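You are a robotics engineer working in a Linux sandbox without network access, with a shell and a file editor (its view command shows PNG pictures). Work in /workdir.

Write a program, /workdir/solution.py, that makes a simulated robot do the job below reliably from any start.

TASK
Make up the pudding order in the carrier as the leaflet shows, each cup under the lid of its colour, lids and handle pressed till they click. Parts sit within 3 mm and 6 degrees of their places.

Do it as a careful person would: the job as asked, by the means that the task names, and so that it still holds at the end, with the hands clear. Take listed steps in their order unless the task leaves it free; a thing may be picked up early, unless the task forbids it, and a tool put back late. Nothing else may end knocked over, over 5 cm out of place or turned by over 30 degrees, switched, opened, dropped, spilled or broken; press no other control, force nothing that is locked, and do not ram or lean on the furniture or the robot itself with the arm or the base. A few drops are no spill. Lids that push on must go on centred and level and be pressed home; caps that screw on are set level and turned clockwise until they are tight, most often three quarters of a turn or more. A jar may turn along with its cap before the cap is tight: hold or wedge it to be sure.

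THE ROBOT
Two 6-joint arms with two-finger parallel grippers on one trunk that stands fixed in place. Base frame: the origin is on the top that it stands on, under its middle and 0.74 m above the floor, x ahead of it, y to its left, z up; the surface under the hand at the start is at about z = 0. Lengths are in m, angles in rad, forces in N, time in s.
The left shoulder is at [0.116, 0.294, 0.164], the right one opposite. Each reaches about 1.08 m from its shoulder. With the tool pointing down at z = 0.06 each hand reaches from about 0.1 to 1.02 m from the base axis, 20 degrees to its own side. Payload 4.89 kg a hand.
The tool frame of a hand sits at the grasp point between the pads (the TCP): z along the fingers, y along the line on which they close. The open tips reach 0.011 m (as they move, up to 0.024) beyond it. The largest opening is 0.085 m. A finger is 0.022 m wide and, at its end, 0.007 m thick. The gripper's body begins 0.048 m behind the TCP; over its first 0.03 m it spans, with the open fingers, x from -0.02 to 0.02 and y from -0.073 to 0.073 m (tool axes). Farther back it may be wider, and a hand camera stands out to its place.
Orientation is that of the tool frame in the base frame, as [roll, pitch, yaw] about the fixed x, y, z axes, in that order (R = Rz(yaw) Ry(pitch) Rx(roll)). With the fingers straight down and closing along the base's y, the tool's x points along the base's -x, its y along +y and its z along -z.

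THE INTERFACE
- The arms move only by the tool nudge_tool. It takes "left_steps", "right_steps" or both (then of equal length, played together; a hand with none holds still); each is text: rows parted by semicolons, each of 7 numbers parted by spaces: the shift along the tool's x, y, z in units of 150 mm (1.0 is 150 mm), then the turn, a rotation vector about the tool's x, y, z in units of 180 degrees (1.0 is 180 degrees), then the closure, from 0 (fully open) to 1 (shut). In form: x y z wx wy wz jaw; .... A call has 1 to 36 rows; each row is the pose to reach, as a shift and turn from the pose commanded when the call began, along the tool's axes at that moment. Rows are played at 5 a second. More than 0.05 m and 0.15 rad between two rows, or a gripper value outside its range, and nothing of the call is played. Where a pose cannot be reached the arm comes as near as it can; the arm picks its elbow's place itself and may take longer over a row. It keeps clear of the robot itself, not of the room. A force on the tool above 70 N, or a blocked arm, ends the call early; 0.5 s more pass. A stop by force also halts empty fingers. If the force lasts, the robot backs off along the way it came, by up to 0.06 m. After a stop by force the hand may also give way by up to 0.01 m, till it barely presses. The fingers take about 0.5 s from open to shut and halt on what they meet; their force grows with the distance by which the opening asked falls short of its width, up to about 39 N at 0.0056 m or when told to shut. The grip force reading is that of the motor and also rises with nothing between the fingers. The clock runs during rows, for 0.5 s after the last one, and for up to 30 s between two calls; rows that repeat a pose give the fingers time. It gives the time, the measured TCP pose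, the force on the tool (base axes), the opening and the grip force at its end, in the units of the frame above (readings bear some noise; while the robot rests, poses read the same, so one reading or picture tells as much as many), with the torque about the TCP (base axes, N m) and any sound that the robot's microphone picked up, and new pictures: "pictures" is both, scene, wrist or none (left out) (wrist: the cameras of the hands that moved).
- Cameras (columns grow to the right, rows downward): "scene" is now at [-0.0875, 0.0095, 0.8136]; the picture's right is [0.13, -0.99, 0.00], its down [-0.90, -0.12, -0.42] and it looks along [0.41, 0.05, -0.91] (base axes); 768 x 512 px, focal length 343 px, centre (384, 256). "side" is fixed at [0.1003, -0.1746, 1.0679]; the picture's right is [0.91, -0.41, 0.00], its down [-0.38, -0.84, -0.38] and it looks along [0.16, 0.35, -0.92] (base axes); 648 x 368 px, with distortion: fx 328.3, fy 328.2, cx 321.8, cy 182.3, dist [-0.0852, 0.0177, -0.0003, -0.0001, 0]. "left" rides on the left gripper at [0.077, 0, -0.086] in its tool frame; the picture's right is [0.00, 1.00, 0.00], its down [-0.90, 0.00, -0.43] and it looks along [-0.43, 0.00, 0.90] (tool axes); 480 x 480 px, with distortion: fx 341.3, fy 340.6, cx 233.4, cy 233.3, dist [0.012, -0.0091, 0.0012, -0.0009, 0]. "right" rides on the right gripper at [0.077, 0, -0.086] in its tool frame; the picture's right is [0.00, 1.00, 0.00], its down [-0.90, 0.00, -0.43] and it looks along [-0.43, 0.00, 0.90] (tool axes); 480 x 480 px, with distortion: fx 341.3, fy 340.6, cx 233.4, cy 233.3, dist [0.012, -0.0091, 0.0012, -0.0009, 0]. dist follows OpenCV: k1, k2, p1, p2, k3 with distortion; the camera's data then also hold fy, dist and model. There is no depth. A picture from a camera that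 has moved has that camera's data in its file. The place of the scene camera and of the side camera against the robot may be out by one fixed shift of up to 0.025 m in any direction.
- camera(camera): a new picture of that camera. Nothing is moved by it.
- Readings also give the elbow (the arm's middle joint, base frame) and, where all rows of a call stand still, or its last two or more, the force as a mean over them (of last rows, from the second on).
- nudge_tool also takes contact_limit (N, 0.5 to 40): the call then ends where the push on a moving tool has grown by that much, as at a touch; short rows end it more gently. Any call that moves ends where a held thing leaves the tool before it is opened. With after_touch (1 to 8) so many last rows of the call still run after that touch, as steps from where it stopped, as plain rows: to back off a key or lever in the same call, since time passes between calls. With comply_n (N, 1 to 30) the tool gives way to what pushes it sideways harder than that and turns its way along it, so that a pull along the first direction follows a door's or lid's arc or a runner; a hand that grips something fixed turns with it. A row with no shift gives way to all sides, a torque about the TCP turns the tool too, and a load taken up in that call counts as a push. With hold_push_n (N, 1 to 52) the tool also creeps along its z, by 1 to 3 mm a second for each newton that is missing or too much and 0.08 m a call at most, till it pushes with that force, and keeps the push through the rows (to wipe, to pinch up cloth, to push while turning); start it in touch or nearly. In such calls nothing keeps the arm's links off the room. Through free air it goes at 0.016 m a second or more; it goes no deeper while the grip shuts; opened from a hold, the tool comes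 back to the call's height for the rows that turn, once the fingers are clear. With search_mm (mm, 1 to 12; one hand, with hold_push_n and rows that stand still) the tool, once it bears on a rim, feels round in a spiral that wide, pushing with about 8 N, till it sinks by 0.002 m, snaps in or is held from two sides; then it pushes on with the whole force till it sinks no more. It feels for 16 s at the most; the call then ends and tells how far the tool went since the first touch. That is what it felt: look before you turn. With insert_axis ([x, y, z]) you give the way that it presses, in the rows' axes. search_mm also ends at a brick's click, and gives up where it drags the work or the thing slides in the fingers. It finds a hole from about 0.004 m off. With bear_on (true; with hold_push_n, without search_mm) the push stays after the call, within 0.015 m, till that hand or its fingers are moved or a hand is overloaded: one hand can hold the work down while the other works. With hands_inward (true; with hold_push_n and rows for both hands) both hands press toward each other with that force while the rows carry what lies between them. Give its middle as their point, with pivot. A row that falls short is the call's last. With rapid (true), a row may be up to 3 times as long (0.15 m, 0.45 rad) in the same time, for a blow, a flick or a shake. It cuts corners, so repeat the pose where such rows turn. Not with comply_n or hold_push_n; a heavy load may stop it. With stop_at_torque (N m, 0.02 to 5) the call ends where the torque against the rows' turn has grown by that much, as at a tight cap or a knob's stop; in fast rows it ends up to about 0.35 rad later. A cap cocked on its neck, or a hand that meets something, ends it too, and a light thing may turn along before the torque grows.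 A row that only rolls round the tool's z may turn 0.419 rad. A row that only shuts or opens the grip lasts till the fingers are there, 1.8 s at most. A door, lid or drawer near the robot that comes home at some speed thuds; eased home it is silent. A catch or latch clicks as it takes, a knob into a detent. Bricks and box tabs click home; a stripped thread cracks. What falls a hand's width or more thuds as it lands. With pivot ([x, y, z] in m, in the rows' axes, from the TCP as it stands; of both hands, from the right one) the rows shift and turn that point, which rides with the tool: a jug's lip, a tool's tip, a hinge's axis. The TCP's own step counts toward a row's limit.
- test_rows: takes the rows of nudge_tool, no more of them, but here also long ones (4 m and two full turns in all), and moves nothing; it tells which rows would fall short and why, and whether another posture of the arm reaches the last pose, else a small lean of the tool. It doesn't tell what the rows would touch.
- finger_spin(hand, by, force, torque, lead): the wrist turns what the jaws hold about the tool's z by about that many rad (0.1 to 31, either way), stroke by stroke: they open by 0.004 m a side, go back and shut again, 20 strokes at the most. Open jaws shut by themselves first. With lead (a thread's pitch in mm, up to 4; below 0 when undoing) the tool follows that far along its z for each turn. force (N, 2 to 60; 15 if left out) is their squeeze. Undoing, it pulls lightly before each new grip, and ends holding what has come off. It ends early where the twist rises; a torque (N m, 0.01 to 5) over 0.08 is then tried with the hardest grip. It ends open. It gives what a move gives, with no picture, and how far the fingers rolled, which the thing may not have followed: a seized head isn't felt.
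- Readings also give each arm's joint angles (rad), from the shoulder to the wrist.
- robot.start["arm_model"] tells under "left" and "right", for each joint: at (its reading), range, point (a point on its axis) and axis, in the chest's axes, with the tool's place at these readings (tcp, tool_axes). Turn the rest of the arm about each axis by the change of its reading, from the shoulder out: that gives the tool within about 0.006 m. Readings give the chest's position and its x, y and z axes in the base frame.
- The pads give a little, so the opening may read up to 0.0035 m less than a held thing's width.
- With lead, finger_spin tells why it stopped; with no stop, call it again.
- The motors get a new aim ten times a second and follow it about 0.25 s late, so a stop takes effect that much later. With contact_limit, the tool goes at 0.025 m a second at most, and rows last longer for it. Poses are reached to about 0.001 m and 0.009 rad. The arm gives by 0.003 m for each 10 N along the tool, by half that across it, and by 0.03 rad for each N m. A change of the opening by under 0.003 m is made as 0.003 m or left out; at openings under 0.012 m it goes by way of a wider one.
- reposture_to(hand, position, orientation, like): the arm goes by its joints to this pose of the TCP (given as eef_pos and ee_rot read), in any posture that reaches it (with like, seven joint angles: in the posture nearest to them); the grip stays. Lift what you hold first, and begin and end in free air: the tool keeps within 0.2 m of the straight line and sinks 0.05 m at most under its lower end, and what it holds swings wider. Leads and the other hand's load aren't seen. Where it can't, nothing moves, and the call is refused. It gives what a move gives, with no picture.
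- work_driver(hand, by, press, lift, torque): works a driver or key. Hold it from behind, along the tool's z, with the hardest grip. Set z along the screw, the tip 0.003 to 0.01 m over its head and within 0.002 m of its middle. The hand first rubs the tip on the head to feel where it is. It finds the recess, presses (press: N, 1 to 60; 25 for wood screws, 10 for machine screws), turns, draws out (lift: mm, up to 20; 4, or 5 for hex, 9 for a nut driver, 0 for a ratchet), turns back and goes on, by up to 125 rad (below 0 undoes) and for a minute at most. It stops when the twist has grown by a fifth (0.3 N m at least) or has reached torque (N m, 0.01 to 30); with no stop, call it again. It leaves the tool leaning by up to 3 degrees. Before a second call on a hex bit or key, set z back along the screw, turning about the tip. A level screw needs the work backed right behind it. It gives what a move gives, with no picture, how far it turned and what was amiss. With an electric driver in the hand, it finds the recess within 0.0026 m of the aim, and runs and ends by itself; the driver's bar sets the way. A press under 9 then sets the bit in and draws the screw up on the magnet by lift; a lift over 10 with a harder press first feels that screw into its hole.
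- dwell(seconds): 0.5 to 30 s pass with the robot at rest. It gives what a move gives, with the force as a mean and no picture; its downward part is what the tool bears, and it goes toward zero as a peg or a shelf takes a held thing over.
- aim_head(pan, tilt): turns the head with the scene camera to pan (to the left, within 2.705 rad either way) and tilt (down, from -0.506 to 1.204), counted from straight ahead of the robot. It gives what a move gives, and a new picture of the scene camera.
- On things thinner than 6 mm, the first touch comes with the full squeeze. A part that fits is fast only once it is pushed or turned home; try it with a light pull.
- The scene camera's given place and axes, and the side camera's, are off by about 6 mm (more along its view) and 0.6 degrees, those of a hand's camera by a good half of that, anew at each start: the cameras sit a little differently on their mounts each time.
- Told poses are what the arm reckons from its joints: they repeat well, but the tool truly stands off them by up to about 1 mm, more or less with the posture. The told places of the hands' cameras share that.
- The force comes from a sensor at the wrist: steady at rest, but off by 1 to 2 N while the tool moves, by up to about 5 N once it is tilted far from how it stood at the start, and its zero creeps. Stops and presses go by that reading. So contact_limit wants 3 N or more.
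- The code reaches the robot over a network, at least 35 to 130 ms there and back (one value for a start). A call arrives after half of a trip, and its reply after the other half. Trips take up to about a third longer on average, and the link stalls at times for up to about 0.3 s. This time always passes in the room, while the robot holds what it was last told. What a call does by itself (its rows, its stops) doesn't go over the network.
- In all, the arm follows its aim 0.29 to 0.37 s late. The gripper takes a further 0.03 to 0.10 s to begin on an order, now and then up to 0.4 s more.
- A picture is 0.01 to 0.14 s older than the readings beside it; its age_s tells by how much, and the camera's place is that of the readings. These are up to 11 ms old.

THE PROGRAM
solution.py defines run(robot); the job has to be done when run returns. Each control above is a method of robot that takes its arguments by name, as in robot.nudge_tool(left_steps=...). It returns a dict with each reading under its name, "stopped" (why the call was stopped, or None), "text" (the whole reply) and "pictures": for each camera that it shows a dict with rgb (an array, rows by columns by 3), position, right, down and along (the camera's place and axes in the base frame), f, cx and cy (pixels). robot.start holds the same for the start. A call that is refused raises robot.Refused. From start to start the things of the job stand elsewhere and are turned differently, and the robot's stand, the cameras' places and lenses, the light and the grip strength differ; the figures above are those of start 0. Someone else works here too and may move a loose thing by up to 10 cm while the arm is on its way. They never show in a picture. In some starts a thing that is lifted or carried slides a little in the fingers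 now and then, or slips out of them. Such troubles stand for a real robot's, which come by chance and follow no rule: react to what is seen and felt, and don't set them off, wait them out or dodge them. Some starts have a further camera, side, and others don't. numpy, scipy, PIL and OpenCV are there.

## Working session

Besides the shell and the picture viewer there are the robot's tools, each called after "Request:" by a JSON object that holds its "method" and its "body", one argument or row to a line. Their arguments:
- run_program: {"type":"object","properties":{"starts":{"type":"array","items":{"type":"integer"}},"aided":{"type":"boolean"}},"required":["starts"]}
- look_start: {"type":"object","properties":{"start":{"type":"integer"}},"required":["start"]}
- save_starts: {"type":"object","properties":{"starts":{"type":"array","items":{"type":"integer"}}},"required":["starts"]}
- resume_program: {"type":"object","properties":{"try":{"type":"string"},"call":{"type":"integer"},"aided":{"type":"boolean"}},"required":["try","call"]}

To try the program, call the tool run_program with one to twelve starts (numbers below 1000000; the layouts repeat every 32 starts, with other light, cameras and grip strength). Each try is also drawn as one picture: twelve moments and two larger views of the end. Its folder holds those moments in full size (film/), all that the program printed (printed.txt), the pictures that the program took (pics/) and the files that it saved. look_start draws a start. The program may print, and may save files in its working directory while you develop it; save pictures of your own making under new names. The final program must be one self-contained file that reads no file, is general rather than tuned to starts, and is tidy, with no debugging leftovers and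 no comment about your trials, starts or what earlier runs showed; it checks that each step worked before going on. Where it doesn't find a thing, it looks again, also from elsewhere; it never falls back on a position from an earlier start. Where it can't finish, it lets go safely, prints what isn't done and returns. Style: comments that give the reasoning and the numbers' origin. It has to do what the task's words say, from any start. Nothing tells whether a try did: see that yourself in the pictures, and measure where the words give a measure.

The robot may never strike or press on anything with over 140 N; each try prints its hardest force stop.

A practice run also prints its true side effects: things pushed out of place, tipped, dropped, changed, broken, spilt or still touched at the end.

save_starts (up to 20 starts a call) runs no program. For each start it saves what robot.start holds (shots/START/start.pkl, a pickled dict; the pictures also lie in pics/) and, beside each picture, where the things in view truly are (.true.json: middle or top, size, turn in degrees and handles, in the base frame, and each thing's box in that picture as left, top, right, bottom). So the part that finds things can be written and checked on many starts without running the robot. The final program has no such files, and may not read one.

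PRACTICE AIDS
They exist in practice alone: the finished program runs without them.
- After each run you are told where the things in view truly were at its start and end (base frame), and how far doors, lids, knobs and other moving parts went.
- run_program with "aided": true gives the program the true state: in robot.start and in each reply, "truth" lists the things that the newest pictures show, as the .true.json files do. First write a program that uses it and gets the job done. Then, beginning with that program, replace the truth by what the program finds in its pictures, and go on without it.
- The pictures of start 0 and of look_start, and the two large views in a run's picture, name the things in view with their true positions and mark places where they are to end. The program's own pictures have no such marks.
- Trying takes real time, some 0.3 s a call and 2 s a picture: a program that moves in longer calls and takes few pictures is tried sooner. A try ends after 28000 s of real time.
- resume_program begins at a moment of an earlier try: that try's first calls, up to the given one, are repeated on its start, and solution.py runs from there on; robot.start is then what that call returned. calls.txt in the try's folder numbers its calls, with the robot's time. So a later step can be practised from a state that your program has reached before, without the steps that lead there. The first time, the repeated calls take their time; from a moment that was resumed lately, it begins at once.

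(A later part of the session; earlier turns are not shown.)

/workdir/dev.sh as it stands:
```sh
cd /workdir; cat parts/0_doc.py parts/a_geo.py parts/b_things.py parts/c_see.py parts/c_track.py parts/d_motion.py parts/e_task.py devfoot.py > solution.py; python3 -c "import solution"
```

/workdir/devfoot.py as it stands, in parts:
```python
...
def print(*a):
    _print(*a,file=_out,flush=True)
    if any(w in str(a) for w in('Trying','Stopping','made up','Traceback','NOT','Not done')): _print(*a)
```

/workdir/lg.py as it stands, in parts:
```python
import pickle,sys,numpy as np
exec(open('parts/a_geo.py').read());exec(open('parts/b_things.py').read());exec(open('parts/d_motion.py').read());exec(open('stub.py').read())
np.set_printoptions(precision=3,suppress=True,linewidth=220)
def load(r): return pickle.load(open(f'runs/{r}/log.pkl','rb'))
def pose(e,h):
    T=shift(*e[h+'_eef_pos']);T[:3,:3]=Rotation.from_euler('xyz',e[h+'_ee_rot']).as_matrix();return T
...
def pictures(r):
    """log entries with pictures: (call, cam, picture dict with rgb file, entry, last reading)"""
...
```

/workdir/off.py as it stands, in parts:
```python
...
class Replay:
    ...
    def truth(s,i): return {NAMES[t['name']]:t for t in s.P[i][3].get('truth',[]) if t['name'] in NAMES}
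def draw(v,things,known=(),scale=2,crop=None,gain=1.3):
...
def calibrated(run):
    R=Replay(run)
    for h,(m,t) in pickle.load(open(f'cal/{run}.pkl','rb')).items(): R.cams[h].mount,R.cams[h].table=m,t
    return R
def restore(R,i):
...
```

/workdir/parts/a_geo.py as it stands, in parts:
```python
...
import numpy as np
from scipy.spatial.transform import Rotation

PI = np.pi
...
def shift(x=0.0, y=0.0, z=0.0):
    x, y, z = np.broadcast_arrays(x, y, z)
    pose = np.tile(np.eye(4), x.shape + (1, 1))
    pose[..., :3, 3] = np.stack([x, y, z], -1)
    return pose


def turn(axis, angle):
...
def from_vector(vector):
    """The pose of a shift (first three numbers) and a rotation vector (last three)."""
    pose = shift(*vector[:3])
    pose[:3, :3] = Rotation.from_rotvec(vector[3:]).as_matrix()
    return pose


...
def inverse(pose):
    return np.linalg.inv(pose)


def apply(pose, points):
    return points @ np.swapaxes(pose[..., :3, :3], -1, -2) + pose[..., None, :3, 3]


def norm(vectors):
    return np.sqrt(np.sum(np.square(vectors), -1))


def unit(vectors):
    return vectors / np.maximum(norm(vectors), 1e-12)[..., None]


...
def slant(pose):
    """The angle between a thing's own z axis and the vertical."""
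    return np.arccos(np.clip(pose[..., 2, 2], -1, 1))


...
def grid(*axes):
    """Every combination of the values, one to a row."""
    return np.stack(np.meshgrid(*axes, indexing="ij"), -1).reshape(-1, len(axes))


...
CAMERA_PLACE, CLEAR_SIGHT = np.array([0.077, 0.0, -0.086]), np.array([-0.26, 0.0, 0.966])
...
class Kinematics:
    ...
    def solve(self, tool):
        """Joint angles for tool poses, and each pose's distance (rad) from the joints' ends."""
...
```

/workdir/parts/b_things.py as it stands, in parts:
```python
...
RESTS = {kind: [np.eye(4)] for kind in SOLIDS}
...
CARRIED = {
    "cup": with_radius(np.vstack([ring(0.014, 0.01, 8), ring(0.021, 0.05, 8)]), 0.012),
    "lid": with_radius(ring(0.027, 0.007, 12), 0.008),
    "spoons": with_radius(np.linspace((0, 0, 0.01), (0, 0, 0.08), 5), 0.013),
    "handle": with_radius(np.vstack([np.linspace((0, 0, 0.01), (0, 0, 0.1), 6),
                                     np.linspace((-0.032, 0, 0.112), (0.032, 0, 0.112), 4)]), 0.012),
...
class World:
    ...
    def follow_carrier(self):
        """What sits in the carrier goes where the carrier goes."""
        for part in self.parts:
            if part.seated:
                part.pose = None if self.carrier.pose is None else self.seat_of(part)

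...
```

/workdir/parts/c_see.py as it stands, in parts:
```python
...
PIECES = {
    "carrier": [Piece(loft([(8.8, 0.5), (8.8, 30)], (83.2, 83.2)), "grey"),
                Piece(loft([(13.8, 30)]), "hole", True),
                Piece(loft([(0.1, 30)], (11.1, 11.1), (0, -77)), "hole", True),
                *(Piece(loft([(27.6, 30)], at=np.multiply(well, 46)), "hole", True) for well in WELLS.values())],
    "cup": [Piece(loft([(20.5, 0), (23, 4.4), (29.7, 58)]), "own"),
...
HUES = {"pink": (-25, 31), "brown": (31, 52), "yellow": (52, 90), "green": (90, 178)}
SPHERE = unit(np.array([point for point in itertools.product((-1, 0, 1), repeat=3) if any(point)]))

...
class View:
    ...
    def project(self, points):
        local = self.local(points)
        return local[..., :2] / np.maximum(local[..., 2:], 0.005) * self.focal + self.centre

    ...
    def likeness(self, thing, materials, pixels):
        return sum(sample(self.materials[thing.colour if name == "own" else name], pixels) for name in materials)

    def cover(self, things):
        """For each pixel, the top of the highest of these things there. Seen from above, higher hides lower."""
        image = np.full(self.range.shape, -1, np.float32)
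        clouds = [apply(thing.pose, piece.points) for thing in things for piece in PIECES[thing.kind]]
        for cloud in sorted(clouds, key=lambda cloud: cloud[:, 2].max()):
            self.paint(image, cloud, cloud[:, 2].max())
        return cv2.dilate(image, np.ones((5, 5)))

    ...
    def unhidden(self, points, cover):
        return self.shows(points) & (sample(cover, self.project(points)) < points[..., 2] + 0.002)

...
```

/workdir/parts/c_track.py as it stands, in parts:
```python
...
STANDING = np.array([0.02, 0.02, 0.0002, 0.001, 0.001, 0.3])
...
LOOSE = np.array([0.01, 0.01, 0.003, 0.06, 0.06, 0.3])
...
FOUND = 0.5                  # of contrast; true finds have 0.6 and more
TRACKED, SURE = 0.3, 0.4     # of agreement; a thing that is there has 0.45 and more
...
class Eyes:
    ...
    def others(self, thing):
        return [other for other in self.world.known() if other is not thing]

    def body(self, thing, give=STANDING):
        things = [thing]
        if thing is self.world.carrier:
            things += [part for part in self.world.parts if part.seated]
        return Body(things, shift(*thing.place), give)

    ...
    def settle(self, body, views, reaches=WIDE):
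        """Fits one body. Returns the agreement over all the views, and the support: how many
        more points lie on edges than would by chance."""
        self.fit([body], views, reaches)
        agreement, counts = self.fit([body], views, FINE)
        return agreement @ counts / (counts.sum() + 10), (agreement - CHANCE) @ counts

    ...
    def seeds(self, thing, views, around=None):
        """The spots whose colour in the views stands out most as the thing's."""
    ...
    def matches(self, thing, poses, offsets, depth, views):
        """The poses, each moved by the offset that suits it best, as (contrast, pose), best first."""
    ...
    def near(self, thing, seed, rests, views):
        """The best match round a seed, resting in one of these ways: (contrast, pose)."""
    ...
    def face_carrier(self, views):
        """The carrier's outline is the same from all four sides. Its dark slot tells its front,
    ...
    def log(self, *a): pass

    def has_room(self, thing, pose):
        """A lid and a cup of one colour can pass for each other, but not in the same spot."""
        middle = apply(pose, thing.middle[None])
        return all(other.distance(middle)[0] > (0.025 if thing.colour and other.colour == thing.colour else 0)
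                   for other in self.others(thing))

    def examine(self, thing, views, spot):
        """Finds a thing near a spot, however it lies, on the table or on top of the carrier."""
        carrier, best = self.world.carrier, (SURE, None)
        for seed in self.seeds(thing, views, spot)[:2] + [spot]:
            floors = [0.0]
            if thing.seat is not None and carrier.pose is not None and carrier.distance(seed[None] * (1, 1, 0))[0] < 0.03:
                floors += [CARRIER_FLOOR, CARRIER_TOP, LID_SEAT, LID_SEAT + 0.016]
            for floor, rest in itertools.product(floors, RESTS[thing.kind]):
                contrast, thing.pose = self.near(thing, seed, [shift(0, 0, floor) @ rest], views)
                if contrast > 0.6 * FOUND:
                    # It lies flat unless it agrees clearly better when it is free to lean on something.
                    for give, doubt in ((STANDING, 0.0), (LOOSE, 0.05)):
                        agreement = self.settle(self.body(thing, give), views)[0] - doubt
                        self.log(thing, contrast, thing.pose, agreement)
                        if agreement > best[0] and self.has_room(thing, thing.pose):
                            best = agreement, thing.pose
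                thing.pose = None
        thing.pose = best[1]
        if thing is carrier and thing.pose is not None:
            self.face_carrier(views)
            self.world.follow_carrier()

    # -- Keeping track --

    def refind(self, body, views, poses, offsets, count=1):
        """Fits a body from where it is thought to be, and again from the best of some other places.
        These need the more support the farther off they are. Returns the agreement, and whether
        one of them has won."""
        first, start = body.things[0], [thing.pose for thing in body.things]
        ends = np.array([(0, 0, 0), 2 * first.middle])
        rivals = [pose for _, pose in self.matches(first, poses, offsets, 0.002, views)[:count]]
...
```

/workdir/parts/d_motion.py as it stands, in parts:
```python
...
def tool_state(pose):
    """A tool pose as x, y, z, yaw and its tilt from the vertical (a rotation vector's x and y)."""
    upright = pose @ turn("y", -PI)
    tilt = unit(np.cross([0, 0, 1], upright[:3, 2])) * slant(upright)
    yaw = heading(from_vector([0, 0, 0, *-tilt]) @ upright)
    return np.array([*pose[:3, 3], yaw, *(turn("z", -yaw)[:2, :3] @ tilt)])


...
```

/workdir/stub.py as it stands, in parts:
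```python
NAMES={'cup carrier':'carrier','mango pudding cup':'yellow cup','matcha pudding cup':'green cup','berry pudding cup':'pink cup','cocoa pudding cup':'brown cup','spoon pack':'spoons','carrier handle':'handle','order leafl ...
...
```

```bash
cd /workdir && cat > sl.py <<'E'
# where slips happened and where the part landed
from lg import *
for run,n,h,name in (('011_start38',79,'left','green cup'),('013_start64',94,'right','green cup'),('013_start73',385,'right','handle'),('013_start78',222,'left','pink lid'),('013_start84',404,'left','handle'),('013_start94',166,'right','yellow lid'),('010_start9',203,'right','handle')):
    L=load(run);print(run,name)
    for e in L[n-7:n+1]:
        if 'left_eef_pos' in e and e['call'][1]!='camera': print('  ',e['call'][0],'t%.1f'%e['time'],tool_state(pose(e,h)),'w%.1f'%(e[h+'_gripper_width']*1000))
    t=next((t for e in L[n+1:] for t in e.get('truth',[]) if NAMES.get(t['name'])==name),None);print('   ->',t and {k:t[k] for k in t if k not in('box','size','name')})
E
python3 sl.py; python3 - <<'E'
import json,glob
f=sorted(glob.glob('/workdir/shots/5/pics/*scene*.true.json'))[0]
for t in json.load(open(f)) if isinstance(json.load(open(f)),list) else json.load(open(f))['things']: print(t)
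E
```

```text
011_start38 green cup
   72 t148.8 [ 0.325  0.495  0.091  0.664  0.004 -0.002] w78.4
   73 t150.0 [ 0.327  0.495  0.09   0.664 -0.005  0.002] w78.4
   75 t151.7 [ 0.325  0.495  0.09   0.664  0.004 -0.003] w78.4
   76 t152.9 [ 0.327  0.494  0.091  0.664 -0.006  0.002] w78.4
   77 t156.5 [ 0.326  0.496  0.058  0.664  0.002 -0.002] w78.4
   78 t158.1 [ 0.326  0.496  0.059  0.664  0.002 -0.002] w60.7
   79 t159.8 [ 0.326  0.495  0.148  0.664  0.009 -0.002] w57.3
   -> {'centre': [0.337, 0.486, 0.03], 'yaw': -15.0, 'tilt': 0, 'foot_top_z': [0.0, 0.06]}
013_start64 green cup
   87 t186.2 [ 0.214  0.382  0.09   2.224  0.001 -0.201] w78.5
   88 t187.3 [ 0.213  0.382  0.091  2.224  0.001 -0.201] w78.5
   90 t188.9 [ 0.214  0.382  0.091  2.232 -0.    -0.201] w78.5
   91 t190.0 [ 0.212  0.382  0.09   2.232 -0.    -0.201] w78.5
   92 t193.3 [ 0.209  0.387  0.059  2.232 -0.    -0.201] w78.5
   93 t194.8 [ 0.209  0.387  0.059  2.232 -0.    -0.201] w61.2
   94 t196.2 [ 0.219  0.375  0.134  2.232 -0.004 -0.203] w57.5
   -> {'centre': [0.213, 0.385, 0.03], 'yaw': -23.0, 'tilt': 0, 'foot_top_z': [0.0, 0.06]}
013_start73 handle
   378 t658.6 [ 0.36  -0.251  0.341  1.039  0.009 -0.007] w32.8
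   379 t660.0 [ 0.36  -0.251  0.341  1.039  0.009 -0.007] w16.1
   380 t661.5 [ 0.36  -0.251  0.341  1.039  0.009 -0.007] w16.1
   381 t663.3 [ 0.36  -0.251  0.341  1.039  0.009 -0.007] w16.1
   384 t670.5 [ 0.36  -0.251  0.341  1.039  0.009 -0.007] w16.1
   385 t672.9 [ 0.313 -0.166  0.298  0.208  0.006 -0.007] w3.3
   -> {'centre': [0.314, -0.112, 0.027], 'yaw': 27.0, 'tilt': 75, 'foot_top_z': [-0.001, 0.055]}
013_start78 pink lid
   215 t400.1 [ 0.135 -0.189  0.061 -1.18  -0.001  0.003] w69.6
   216 t401.2 [ 0.134 -0.188  0.061 -1.172 -0.004 -0.005] w69.6
   217 t404.5 [ 0.134 -0.189  0.029 -1.18   0.009  0.   ] w69.6
   218 t406.5 [ 0.134 -0.189  0.029 -1.18   0.007  0.   ] w51.5
   219 t408.4 [ 0.133 -0.188  0.118 -1.18   0.007  0.   ] w51.5
   220 t409.5 [ 0.133 -0.189  0.119 -1.18   0.007  0.   ] w51.5
   222 t412.1 [ 0.172 -0.091  0.126 -0.289  0.004  0.003] w45.9
   -> {'centre': [0.161, -0.116, 0.008], 'yaw': 138.0, 'tilt': 0, 'foot_top_z': [0.0, 0.016]}
013_start84 handle
   397 t680.6 [ 0.34   0.042  0.151  1.611 -0.009  0.024] w16.0
   398 t681.9 [ 0.34   0.041  0.151  1.611 -0.008  0.024] w16.0
   399 t683.1 [ 0.34   0.041  0.151  1.611 -0.008  0.022] w16.0
   400 t684.4 [ 0.341  0.041  0.151  1.611 -0.007  0.021] w16.0
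   401 t685.5 [ 0.34   0.042  0.151  1.612 -0.007  0.023] w16.0
   402 t687.4 [ 0.34   0.042  0.212  1.612 -0.007  0.024] w16.0
   404 t691.1 [ 0.36   0.227  0.214  0.102  0.011 -0.002] w4.4
   -> {'centre': [0.264, 0.245, 0.011], 'yaw': -106.0, 'tilt': 92, 'foot_top_z': [-0.004, 0.025]}
013_start94 yellow lid
   159 t325.3 [ 0.457 -0.337  0.061 -0.107  0.006  0.003] w69.1
   161 t326.9 [ 0.458 -0.337  0.061 -0.061  0.001 -0.004] w69.8
   162 t330.2 [ 0.458 -0.337  0.029 -0.053 -0.001 -0.004] w69.1
   163 t332.4 [ 0.458 -0.337  0.029 -0.053 -0.002 -0.004] w51.5
   164 t334.3 [ 0.457 -0.337  0.118 -0.053 -0.002 -0.004] w51.5
   166 t337.9 [ 0.281  0.022  0.146  0.69  -0.004  0.   ] w45.6
   -> {'centre': [0.327, -0.002, 0.025], 'yaw': -101.0, 'tilt': 34, 'foot_top_z': [-0.004, 0.054]}
010_start9 handle
   196 t358.2 [ 0.476 -0.267  0.133 -0.072  0.001  0.003] w70.0
   197 t364.4 [ 0.476 -0.266  0.029 -0.072  0.001  0.003] w70.0
   199 t366.0 [ 0.476 -0.266  0.029 -0.072  0.001  0.003] w51.9
   200 t368.2 [ 0.476 -0.265  0.133 -0.072 -0.001  0.   ] w51.9
   201 t369.4 [ 0.476 -0.266  0.134 -0.072 -0.001  0.   ] w51.9
   203 t372.9 [ 0.356 -0.178  0.139  1.449 -0.006  0.007] w46.1
   -> {'centre': [0.301, -0.461, 0.012], 'yaw': -10.0, 'tilt': 94, 'foot_top_z': [-0.004, 0.028]}
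{'name': 'cup carrier', 'centre': [0.346, 0.126, 0.015], 'size': [0.184, 0.184, 0.03], 'yaw': 170.0, 'tilt': 0, 'foot_top_z': [0.0, 0.03], 'box': [336, 187, 428, 271]}
{'name': 'matcha pudding cup', 'centre': [0.319, 0.317, 0.03], 'size': [0.062, 0.062, 0.06], 'yaw': 162.0, 'tilt': 0, 'foot_top_z': [0.0, 0.06], 'box': [295, 202, 320, 232]}
{'name': 'berry pudding cup', 'centre': [0.423, 0.411, 0.03], 'size': [0.062, 0.062, 0.06], 'yaw': 166.0, 'tilt': 0, 'foot_top_z': [0.0, 0.06], 'box': [274, 165, 299, 194]}
{'name': 'cocoa pudding cup', 'centre': [0.363, 0.556, 0.03], 'size': [0.062, 0.062, 0.06], 'yaw': 96.0, 'tilt': 0, 'foot_top_z': [0.0, 0.06], 'box': [214, 172, 243, 201]}
{'name': 'spoon pack', 'centre': [0.442, 0.486, 0.044], 'size': [0.019, 0.019, 0.088], 'yaw': -70.0, 'tilt': 0, 'foot_top_z': [0.0, 0.088], 'box': [256, 154, 272, 180]}
{'name': 'yellow pudding lid', 'centre': [0.145, -0.229, 0.008], 'size': [0.068, 0.068, 0.016], 'yaw': 168.0, 'tilt': 0, 'foot_top_z': [0.0, 0.016], 'box': [498, 320, 528, 349]}
{'name': 'green pudding lid', 'centre': [0.281, -0.053, 0.008], 'size': [0.068, 0.068, 0.016], 'yaw': -145.0, 'tilt': 0, 'foot_top_z': [0.0, 0.016], 'box': [433, 254, 460, 278]}
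{'name': 'pink pudding lid', 'centre': [0.537, -0.171, 0.008], 'size': [0.068, 0.068, 0.016], 'yaw': -88.0, 'tilt': 0, 'foot_top_z': [0.0, 0.016], 'box': [490, 182, 515, 203]}
{'name': 'brown pudding lid', 'centre': [0.091, 0.077, 0.008], 'size': [0.068, 0.068, 0.016], 'yaw': -88.0, 'tilt': 0, 'foot_top_z': [0.0, 0.016], 'box': [364, 313, 393, 342]}
{'name': 'carrier handle', 'centre': [0.348, -0.284, 0.011], 'size': [0.08, 0.024, 0.12], 'yaw': 155.0, 'tilt': 92, 'foot_top_z': [-0.004, 0.025], 'box': [513, 236, 568, 277]}
{'name': 'order leaflet', 'centre': [0.643, 0.135, 0.133], 'size': [0.42, 0.193, 0.265], 'yaw': -94.0, 'tilt': 0, 'foot_top_z': [0.0, 0.265], 'box': [326, 34, 502, 187]}
{'name': 'handle holder', 'centre': [0.31, -0.265, 0.01], 'size': [0.06, 0.06, 0.02], 'yaw': 90.0, 'tilt': 0, 'foot_top_z': [0.0, 0.02], 'box': [520, 262, 545, 285]}
```

```bash
cd /workdir && cp -r parts old/parts_c5a && python3 - <<'E'
import re
p='parts/c_track.py';s=open(p).read()
a=s.index('    def examine(');b=s.index('    # -- Keeping track --')
s=s[:a]+'''    def leanings(self, part, views, spot):
        """The best matches near a spot at any attitude and height. For each attitude, the part is
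        put where its core best fills the space that has its colours in all the views."""
        cell, materials = 0.004, {piece.material for piece in PIECES[part.kind] if not piece.mark}
        line = np.arange(-32, 33) * cell
        cells = grid(spot[0] + line, spot[1] + line, np.arange(-10, 32) * cell).reshape(len(line), -1, 3)
        votes = 0
        for view in views:
            seen = view.unhidden(cells, view.cover(self.others(part)))
            votes += np.array([seen * np.minimum(view.likeness(part, materials, view.project(cells)), 1), seen])
        filled = np.square(votes[0] / (votes[1] + 0.3), dtype=np.float32).reshape(len(line), len(line), -1)
        filled -= ndimage.gaussian_filter(filled, 6)
        filled[..., :11] = -1                                       # the table
        # Directions spread evenly by the golden angle, some 20 degrees apart.
        steps, rolls = grid(np.arange(110) + 0.5, np.arange(6 if part.kind == "handle" else 1) * PI / 6).T
        attitudes = turn("z", 2.4 * steps) @ turn("x", np.arccos(1 - steps / 55)) @ turn("z", rolls) @ shift(*-part.middle)
        poses = []
        for attitude in attitudes:
            core = np.int32(np.round(apply(attitude, CARRIED[part.kind][:, :3]) / cell))
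            fill = sum(np.roll(filled, -steps, (0, 1, 2)) for steps in core)
            poses.append(shift(*cells.reshape(-1, 3)[fill.argmax()]) @ attitude)
        found = []
        for _, pose in self.matches(part, poses, CUBE * cell, cell, views)[:8]:
            for size in (0.004, 0.003, 0.002):
                middle = shift(*apply(pose, part.middle[None])[0])
                poses = [middle @ from_vector([0, 0, 0, *spin]) @ inverse(middle) @ pose for spin in CUBE * 35 * size]
                contrast, pose = self.matches(part, poses, CUBE * size, size, views)[0]
            found.append((contrast, pose))
        return found

    def examine(self, thing, views, spot):
        """Finds a thing near a spot. It lies flat on the table, unless it has fallen on or against
        something and agrees clearly better so."""
        trials = [(self.near(thing, seed, [rest], views), STANDING, 1.0)
                  for seed in self.seeds(thing, views, spot)[:2] + [spot] for rest in RESTS[thing.kind]]
        if thing.seat is not None and len(views) > 1:
            trials += [(match, LOOSE, 0.85) for match in self.leanings(thing, views, spot)]
        best = (0, None)
        for (contrast, thing.pose), give, credit in trials:
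            if contrast > 0.6 * FOUND:
                agreement, support = self.settle(self.body(thing, give), views)
                self.log(thing, contrast, thing.pose, agreement, support, credit)
                if agreement > SURE and credit * support > best[0] and self.has_room(thing, thing.pose):
                    best = credit * support, thing.pose
        thing.pose = best[1]
        if thing is self.world.carrier and thing.pose is not None:
            self.face_carrier(views)
            self.world.follow_carrier()

'''+s[b:]
open(p,'w').write(s)
p='parts/c_see.py';s=open(p).read()
s=s.replace('''SPHERE = unit(np.array([point for point in itertools.product((-1, 0, 1), repeat=3) if any(point)]))''','''CUBE = grid(*[(-1.0, 0.0, 1.0)] * 3)
SPHERE = unit(CUBE[CUBE.any(1)])''')
open(p,'w').write(s)
p='parts/a_geo.py';s=open(p).read()
s=s.replace('from scipy.spatial','from scipy import ndimage\nfrom scipy.spatial')
open(p,'w').write(s)
E
cat > ex.py <<'E'
# examine on logged close views: ex.py RUN NAME call_from call_to [VAR=..]
from off import *
def examine_case(R,name,idx,show=True,verbose=True):
    V=[restore(R,i) for i in idx];th=R.by[name];t=next((R.truth(i)[name] for i in idx if name in R.truth(i)),None)
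    th.pose=None;th.grip=None;th.seated=False
    # the point the views look at
    A=np.zeros((3,3));b=np.zeros(3)
    for v,i in zip(V,idx):
        from lg import pose
        T=pose(R.P[i][4],R.P[i][1]);d=T[:3,:3]@CLEAR_SIGHT;o=apply(T,CAMERA_PLACE[None])[0];M=np.eye(3)-np.outer(d,d);A+=M;b+=M@o
    spot=np.linalg.solve(A,b);logs=[]
    R.eyes.log=lambda thing,c,p,*a: logs.append((c,p,*a))
    t0=time.time();R.eyes.examine(th,V,spot);dt=time.time()-t0
    if verbose:
        for c,p,*a in logs: print('   c%.2f'%c,apply(p,th.middle[None])[0]*1000,'slant %.0f'%np.degrees(slant(p)),np.array(a))
    err=None if th.pose is None or t is None else norm(th.place-t['centre'])*1000
    print(R.run,name,[R.P[i][0] for i in idx],'spot',spot*1000,'truth',t and (t['centre'],t['tilt']),'got',None if th.pose is None else (th.place*1000,round(np.degrees(slant(th.pose)))),'err',err and round(err,1),'t%.0f'%dt)
    return [cv2.resize(draw(v,[th] if th.pose is not None else [],R.eyes.others(th),2,(np.array(t['centre']) if t else spot,110)),(400,400)) for v in V],err
if __name__=='__main__':
    R=calibrated(sys.argv[1]);a,b=int(sys.argv[3]),int(sys.argv[4])
    for x in sys.argv[5:]: exec(x)
    ims,_=examine_case(R,sys.argv[2],[i for i,p in enumerate(R.P) if a<=p[0]<=b])
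    cv2.imwrite('v/m.png',np.hstack(ims))
E
python3 - <<'E'
import sys;sys.path.insert(0,'/workdir')
import os;os.chdir('/workdir')
from lg import *
for run,a,b in (('013_start73',385,440),('013_start94',166,215),('013_start71',330,480)):
    print(run,[(n,c[0],round(p['position'][2],2)) for n,c,p,e,l in pictures(run) if a<=n<=b])
E
```

```text
013_start73 [(389, 'l', np.float64(0.55)), (391, 'l', np.float64(0.55)), (393, 'l', np.float64(0.54)), (395, 'r', np.float64(0.55)), (397, 'r', np.float64(0.55)), (399, 'r', np.float64(0.54)), (401, 'r', np.float64(0.3)), (403, 'r', np.float64(0.29)), (406, 'r', np.float64(0.3)), (408, 'r', np.float64(0.31)), (410, 'r', np.float64(0.31)), (413, 'r', np.float64(0.31)), (415, 'r', np.float64(0.3)), (418, 'l', np.float64(0.3)), (423, 'r', np.float64(0.31)), (427, 'l', np.float64(0.2)), (429, 'l', np.float64(0.17)), (439, 'l', np.float64(0.55))]
013_start94 [(170, 'l', np.float64(0.55)), (172, 'l', np.float64(0.55)), (174, 'l', np.float64(0.54)), (176, 'r', np.float64(0.55)), (178, 'r', np.float64(0.55)), (180, 'r', np.float64(0.53)), (183, 'r', np.float64(0.29)), (187, 'l', np.float64(0.29)), (189, 'l', np.float64(0.31)), (192, 'r', np.float64(0.16)), (195, 'r', np.float64(0.12)), (201, 'r', np.float64(0.16)), (204, 'l', np.float64(0.12)), (205, 'r', np.float64(0.19)), (207, 'l', np.float64(0.1)), (208, 'r', np.float64(0.19)), (215, 'r', np.float64(0.19))]
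013_start71 [(333, 'r', np.float64(0.44)), (334, 'l', np.float64(0.3)), (336, 'r', np.float64(0.4)), (337, 'l', np.float64(0.3)), (343, 'l', np.float64(0.3)), (344, 'r', np.float64(0.37)), (347, 'r', np.float64(0.3)), (350, 'r', np.float64(0.25)), (360, 'r', np.float64(0.3)), (363, 'l', np.float64(0.34)), (367, 'r', np.float64(0.34)), (370, 'r', np.float64(0.35)), (374, 'l', np.float64(0.55)), (376, 'l', np.float64(0.55)), (378, 'l', np.float64(0.54)), (380, 'r', np.float64(0.55)), (382, 'r', np.float64(0.55)), (384, 'r', np.float64(0.53)), (387, 'l', np.float64(0.35)), (390, 'r', np.float64(0.35)), (392, 'r', np.float64(0.37)), (396, 'l', np.float64(0.55)), (398, 'l', np.float64(0.55)), (400, 'l', np.float64(0.54)), (402, 'r', np.float64(0.55)), (404, 'r', np.float64(0.55)), (406, 'r', np.float64(0.54)), (410, 'l', np.float64(0.55)), (412, 'l', np.float64(0.55)), (414, 'l', np.float64(0.54)), (416, 'r', np.float64(0.55)), (418, 'r', np.float64(0.55)), (420, 'r', np.float64(0.54)), (422, 'l', np.float64(0.55)), (424, 'l', np.float64(0.55)), (426, 'l', np.float64(0.54)), (429, 'r', np.float64(0.55)), (431, 'r', np.float64(0.55)), (433, 'r', np.float64(0.54)), (437, 'l', np.float64(0.55)), (439, 'l', np.float64(0.55)), (441, 'l', np.float64(0.54)), (443, 'r', np.float64(0.55)), (445, 'r', np.float64(0.55)), (447, 'r', np.float64(0.54)), (449, 'l', np.float64(0.55)), (451, 'l', np.float64(0.55)), (453, 'l', np.float64(0.54)), (456, 'r', np.float64(0.55)), (458, 'r', np.float64(0.55)), (460, 'r', np.float64(0.54)), (464, 'l', np.float64(0.55)), (466, 'l', np.float64(0.55)), (468, 'l', np.float64(0.54)), (470, 'r', np.float64(0.55)), (472, 'r', np.float64(0.55)), (474, 'r', np.float64(0.54)), (476, 'l', np.float64(0.55)), (478, 'l', np.float64(0.55)), (480, 'l', np.float64(0.54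))]
```

```bash
cd /workdir && python3 ex.py 013_start73 handle 401 406 && cp v/m.png v/a.png && python3 ex.py 013_start94 "yellow lid" 183 189 && cp v/m.png v/b.png && python3 ex.py 013_start71 spoons 387 392 && python3 -c "
import cv2,numpy as np
cv2.imwrite('v/m.png',np.vstack([cv2.imread(f'v/{n}.png') for n in 'abm']))"
```

```text
   c0.33 [ 336.45 -156.2    60.  ] slant 0 [  0.16 -26.25   1.  ]
   c0.54 [ 312.12 -108.55   10.65] slant 92 [ 0.35 24.75  1.  ]
   c0.31 [ 336.46 -156.18   60.  ] slant 0 [  0.16 -27.36   1.  ]
   c0.54 [ 309.81 -116.54   10.65] slant 92 [ 0.34 26.55  1.  ]
   c0.32 [ 334.8  -153.06   60.  ] slant 0 [  0.15 -32.2    1.  ]
   c0.54 [ 320.5  -111.09   10.66] slant 92 [ 0.34 27.66  1.  ]
   c0.82 [ 314.74 -112.63   27.83] slant 75 [  0.69 152.64   0.85]
   c0.89 [ 314.74 -112.64   27.76] slant 75 [  0.79 209.99   0.85]
   c0.80 [ 314.65 -112.47   27.92] slant 75 [  0.7  161.59   0.85]
   c0.85 [ 314.79 -112.73   27.78] slant 75 [  0.73 177.94   0.85]
   c0.81 [ 314.71 -112.57   27.93] slant 75 [  0.71 160.83   0.85]
   c0.82 [ 314.7  -112.55   27.92] slant 75 [  0.71 157.88   0.85]
   c0.86 [ 314.7  -112.58   27.91] slant 75 [  0.77 203.84   0.85]
   c0.83 [ 314.69 -112.54   27.87] slant 75 [  0.71 157.92   0.85]
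013_start73 handle [401, 403, 406] spot [ 334.61 -154.35   12.03] truth ([0.314, -0.112, 0.027], 75) got (array([ 314.74, -112.64,   27.76]), 75) err 1.2 t4
   c0.74 [320.97  -3.6    8.  ] slant 0 [ 0.42 31.58  1.  ]
   c0.86 [319.38  -2.43   8.  ] slant 180 [ 0.72 80.74  1.  ]
   c0.74 [320.98  -3.6    8.  ] slant 0 [ 0.41 30.66  1.  ]
   c0.86 [319.38  -2.42   8.  ] slant 180 [ 0.71 80.12  1.  ]
   c0.91 [326.5   -2.29  26.11] slant 34 [  0.84 159.03   0.85]
   c0.91 [326.49  -2.32  26.17] slant 34 [  0.84 159.25   0.85]
   c0.91 [326.43  -2.37  26.42] slant 34 [  0.84 159.09   0.85]
   c0.91 [325.88  -3.03  27.07] slant 29 [  0.77 132.05   0.85]
   c0.88 [322.53  -2.12  26.07] slant 17 [ 0.73 94.49  0.85]
   c0.91 [326.39  -2.41  26.64] slant 34 [  0.84 157.61   0.85]
   c0.90 [321.17  -1.75  18.7 ] slant 153 [  0.76 127.14   0.85]
   c0.91 [326.05  -2.07  27.9 ] slant 28 [  0.81 146.42   0.85]
013_start94 yellow lid [183, 187, 189] spot [330.77  -4.96   4.2 ] truth ([0.327, -0.002, 0.025], 34) got (array([326.49,  -2.32,  26.17]), 34) err 1.3 t2
   c0.49 [171.59  42.22  44.  ] slant 0 [  0.16 -22.13   1.  ]
   c0.40 [197.31  47.5    9.5 ] slant 90 [  0.16 -17.98   1.  ]
   c0.42 [197.23  47.52   9.5 ] slant 90 [  0.17 -15.2    1.  ]
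   c0.46 [226.02  45.71  44.  ] slant 0 [ 0.18 -9.36  1.  ]
   c0.44 [203.72  47.32   9.5 ] slant 90 [  0.17 -13.79   1.  ]
   c0.43 [203.65  47.36   9.5 ] slant 90 [  0.18 -12.57   1.  ]
   c0.49 [172.    39.48  44.  ] slant 0 [  0.2  -13.69   1.  ]
   c0.44 [203.66  47.35   9.5 ] slant 90 [  0.19 -10.36   1.  ]
   c0.44 [203.7   47.36   9.5 ] slant 90 [  0.17 -13.46   1.  ]
   c0.64 [203.8   41.94  39.77] slant 88 [ 0.35 46.74  0.85]
   c0.76 [204.58  41.47  43.18] slant 98 [  0.54 127.22   0.85]
   c0.77 [204.42  42.09  40.64] slant 99 [  0.66 181.34   0.85]
   c0.78 [204.47  41.34  39.52] slant 90 [  0.71 203.78   0.85]
   c0.74 [204.48  40.43  41.  ] slant 86 [  0.56 135.53   0.85]
   c0.65 [203.65  42.09  44.37] slant 72 [ 0.31 32.19  0.85]
   c0.63 [204.25  41.65  41.39] slant 106 [ 0.32 31.81  0.85]
   c0.63 [203.93  41.7   38.93] slant 92 [ 0.34 43.38  0.85]
013_start71 spoons [387, 390, 392] spot [184.7   25.08  72.2 ] truth ([0.204, 0.042, 0.04], 90) got (array([204.47,  41.34,  39.52]), 90) err 0.9 t3
```

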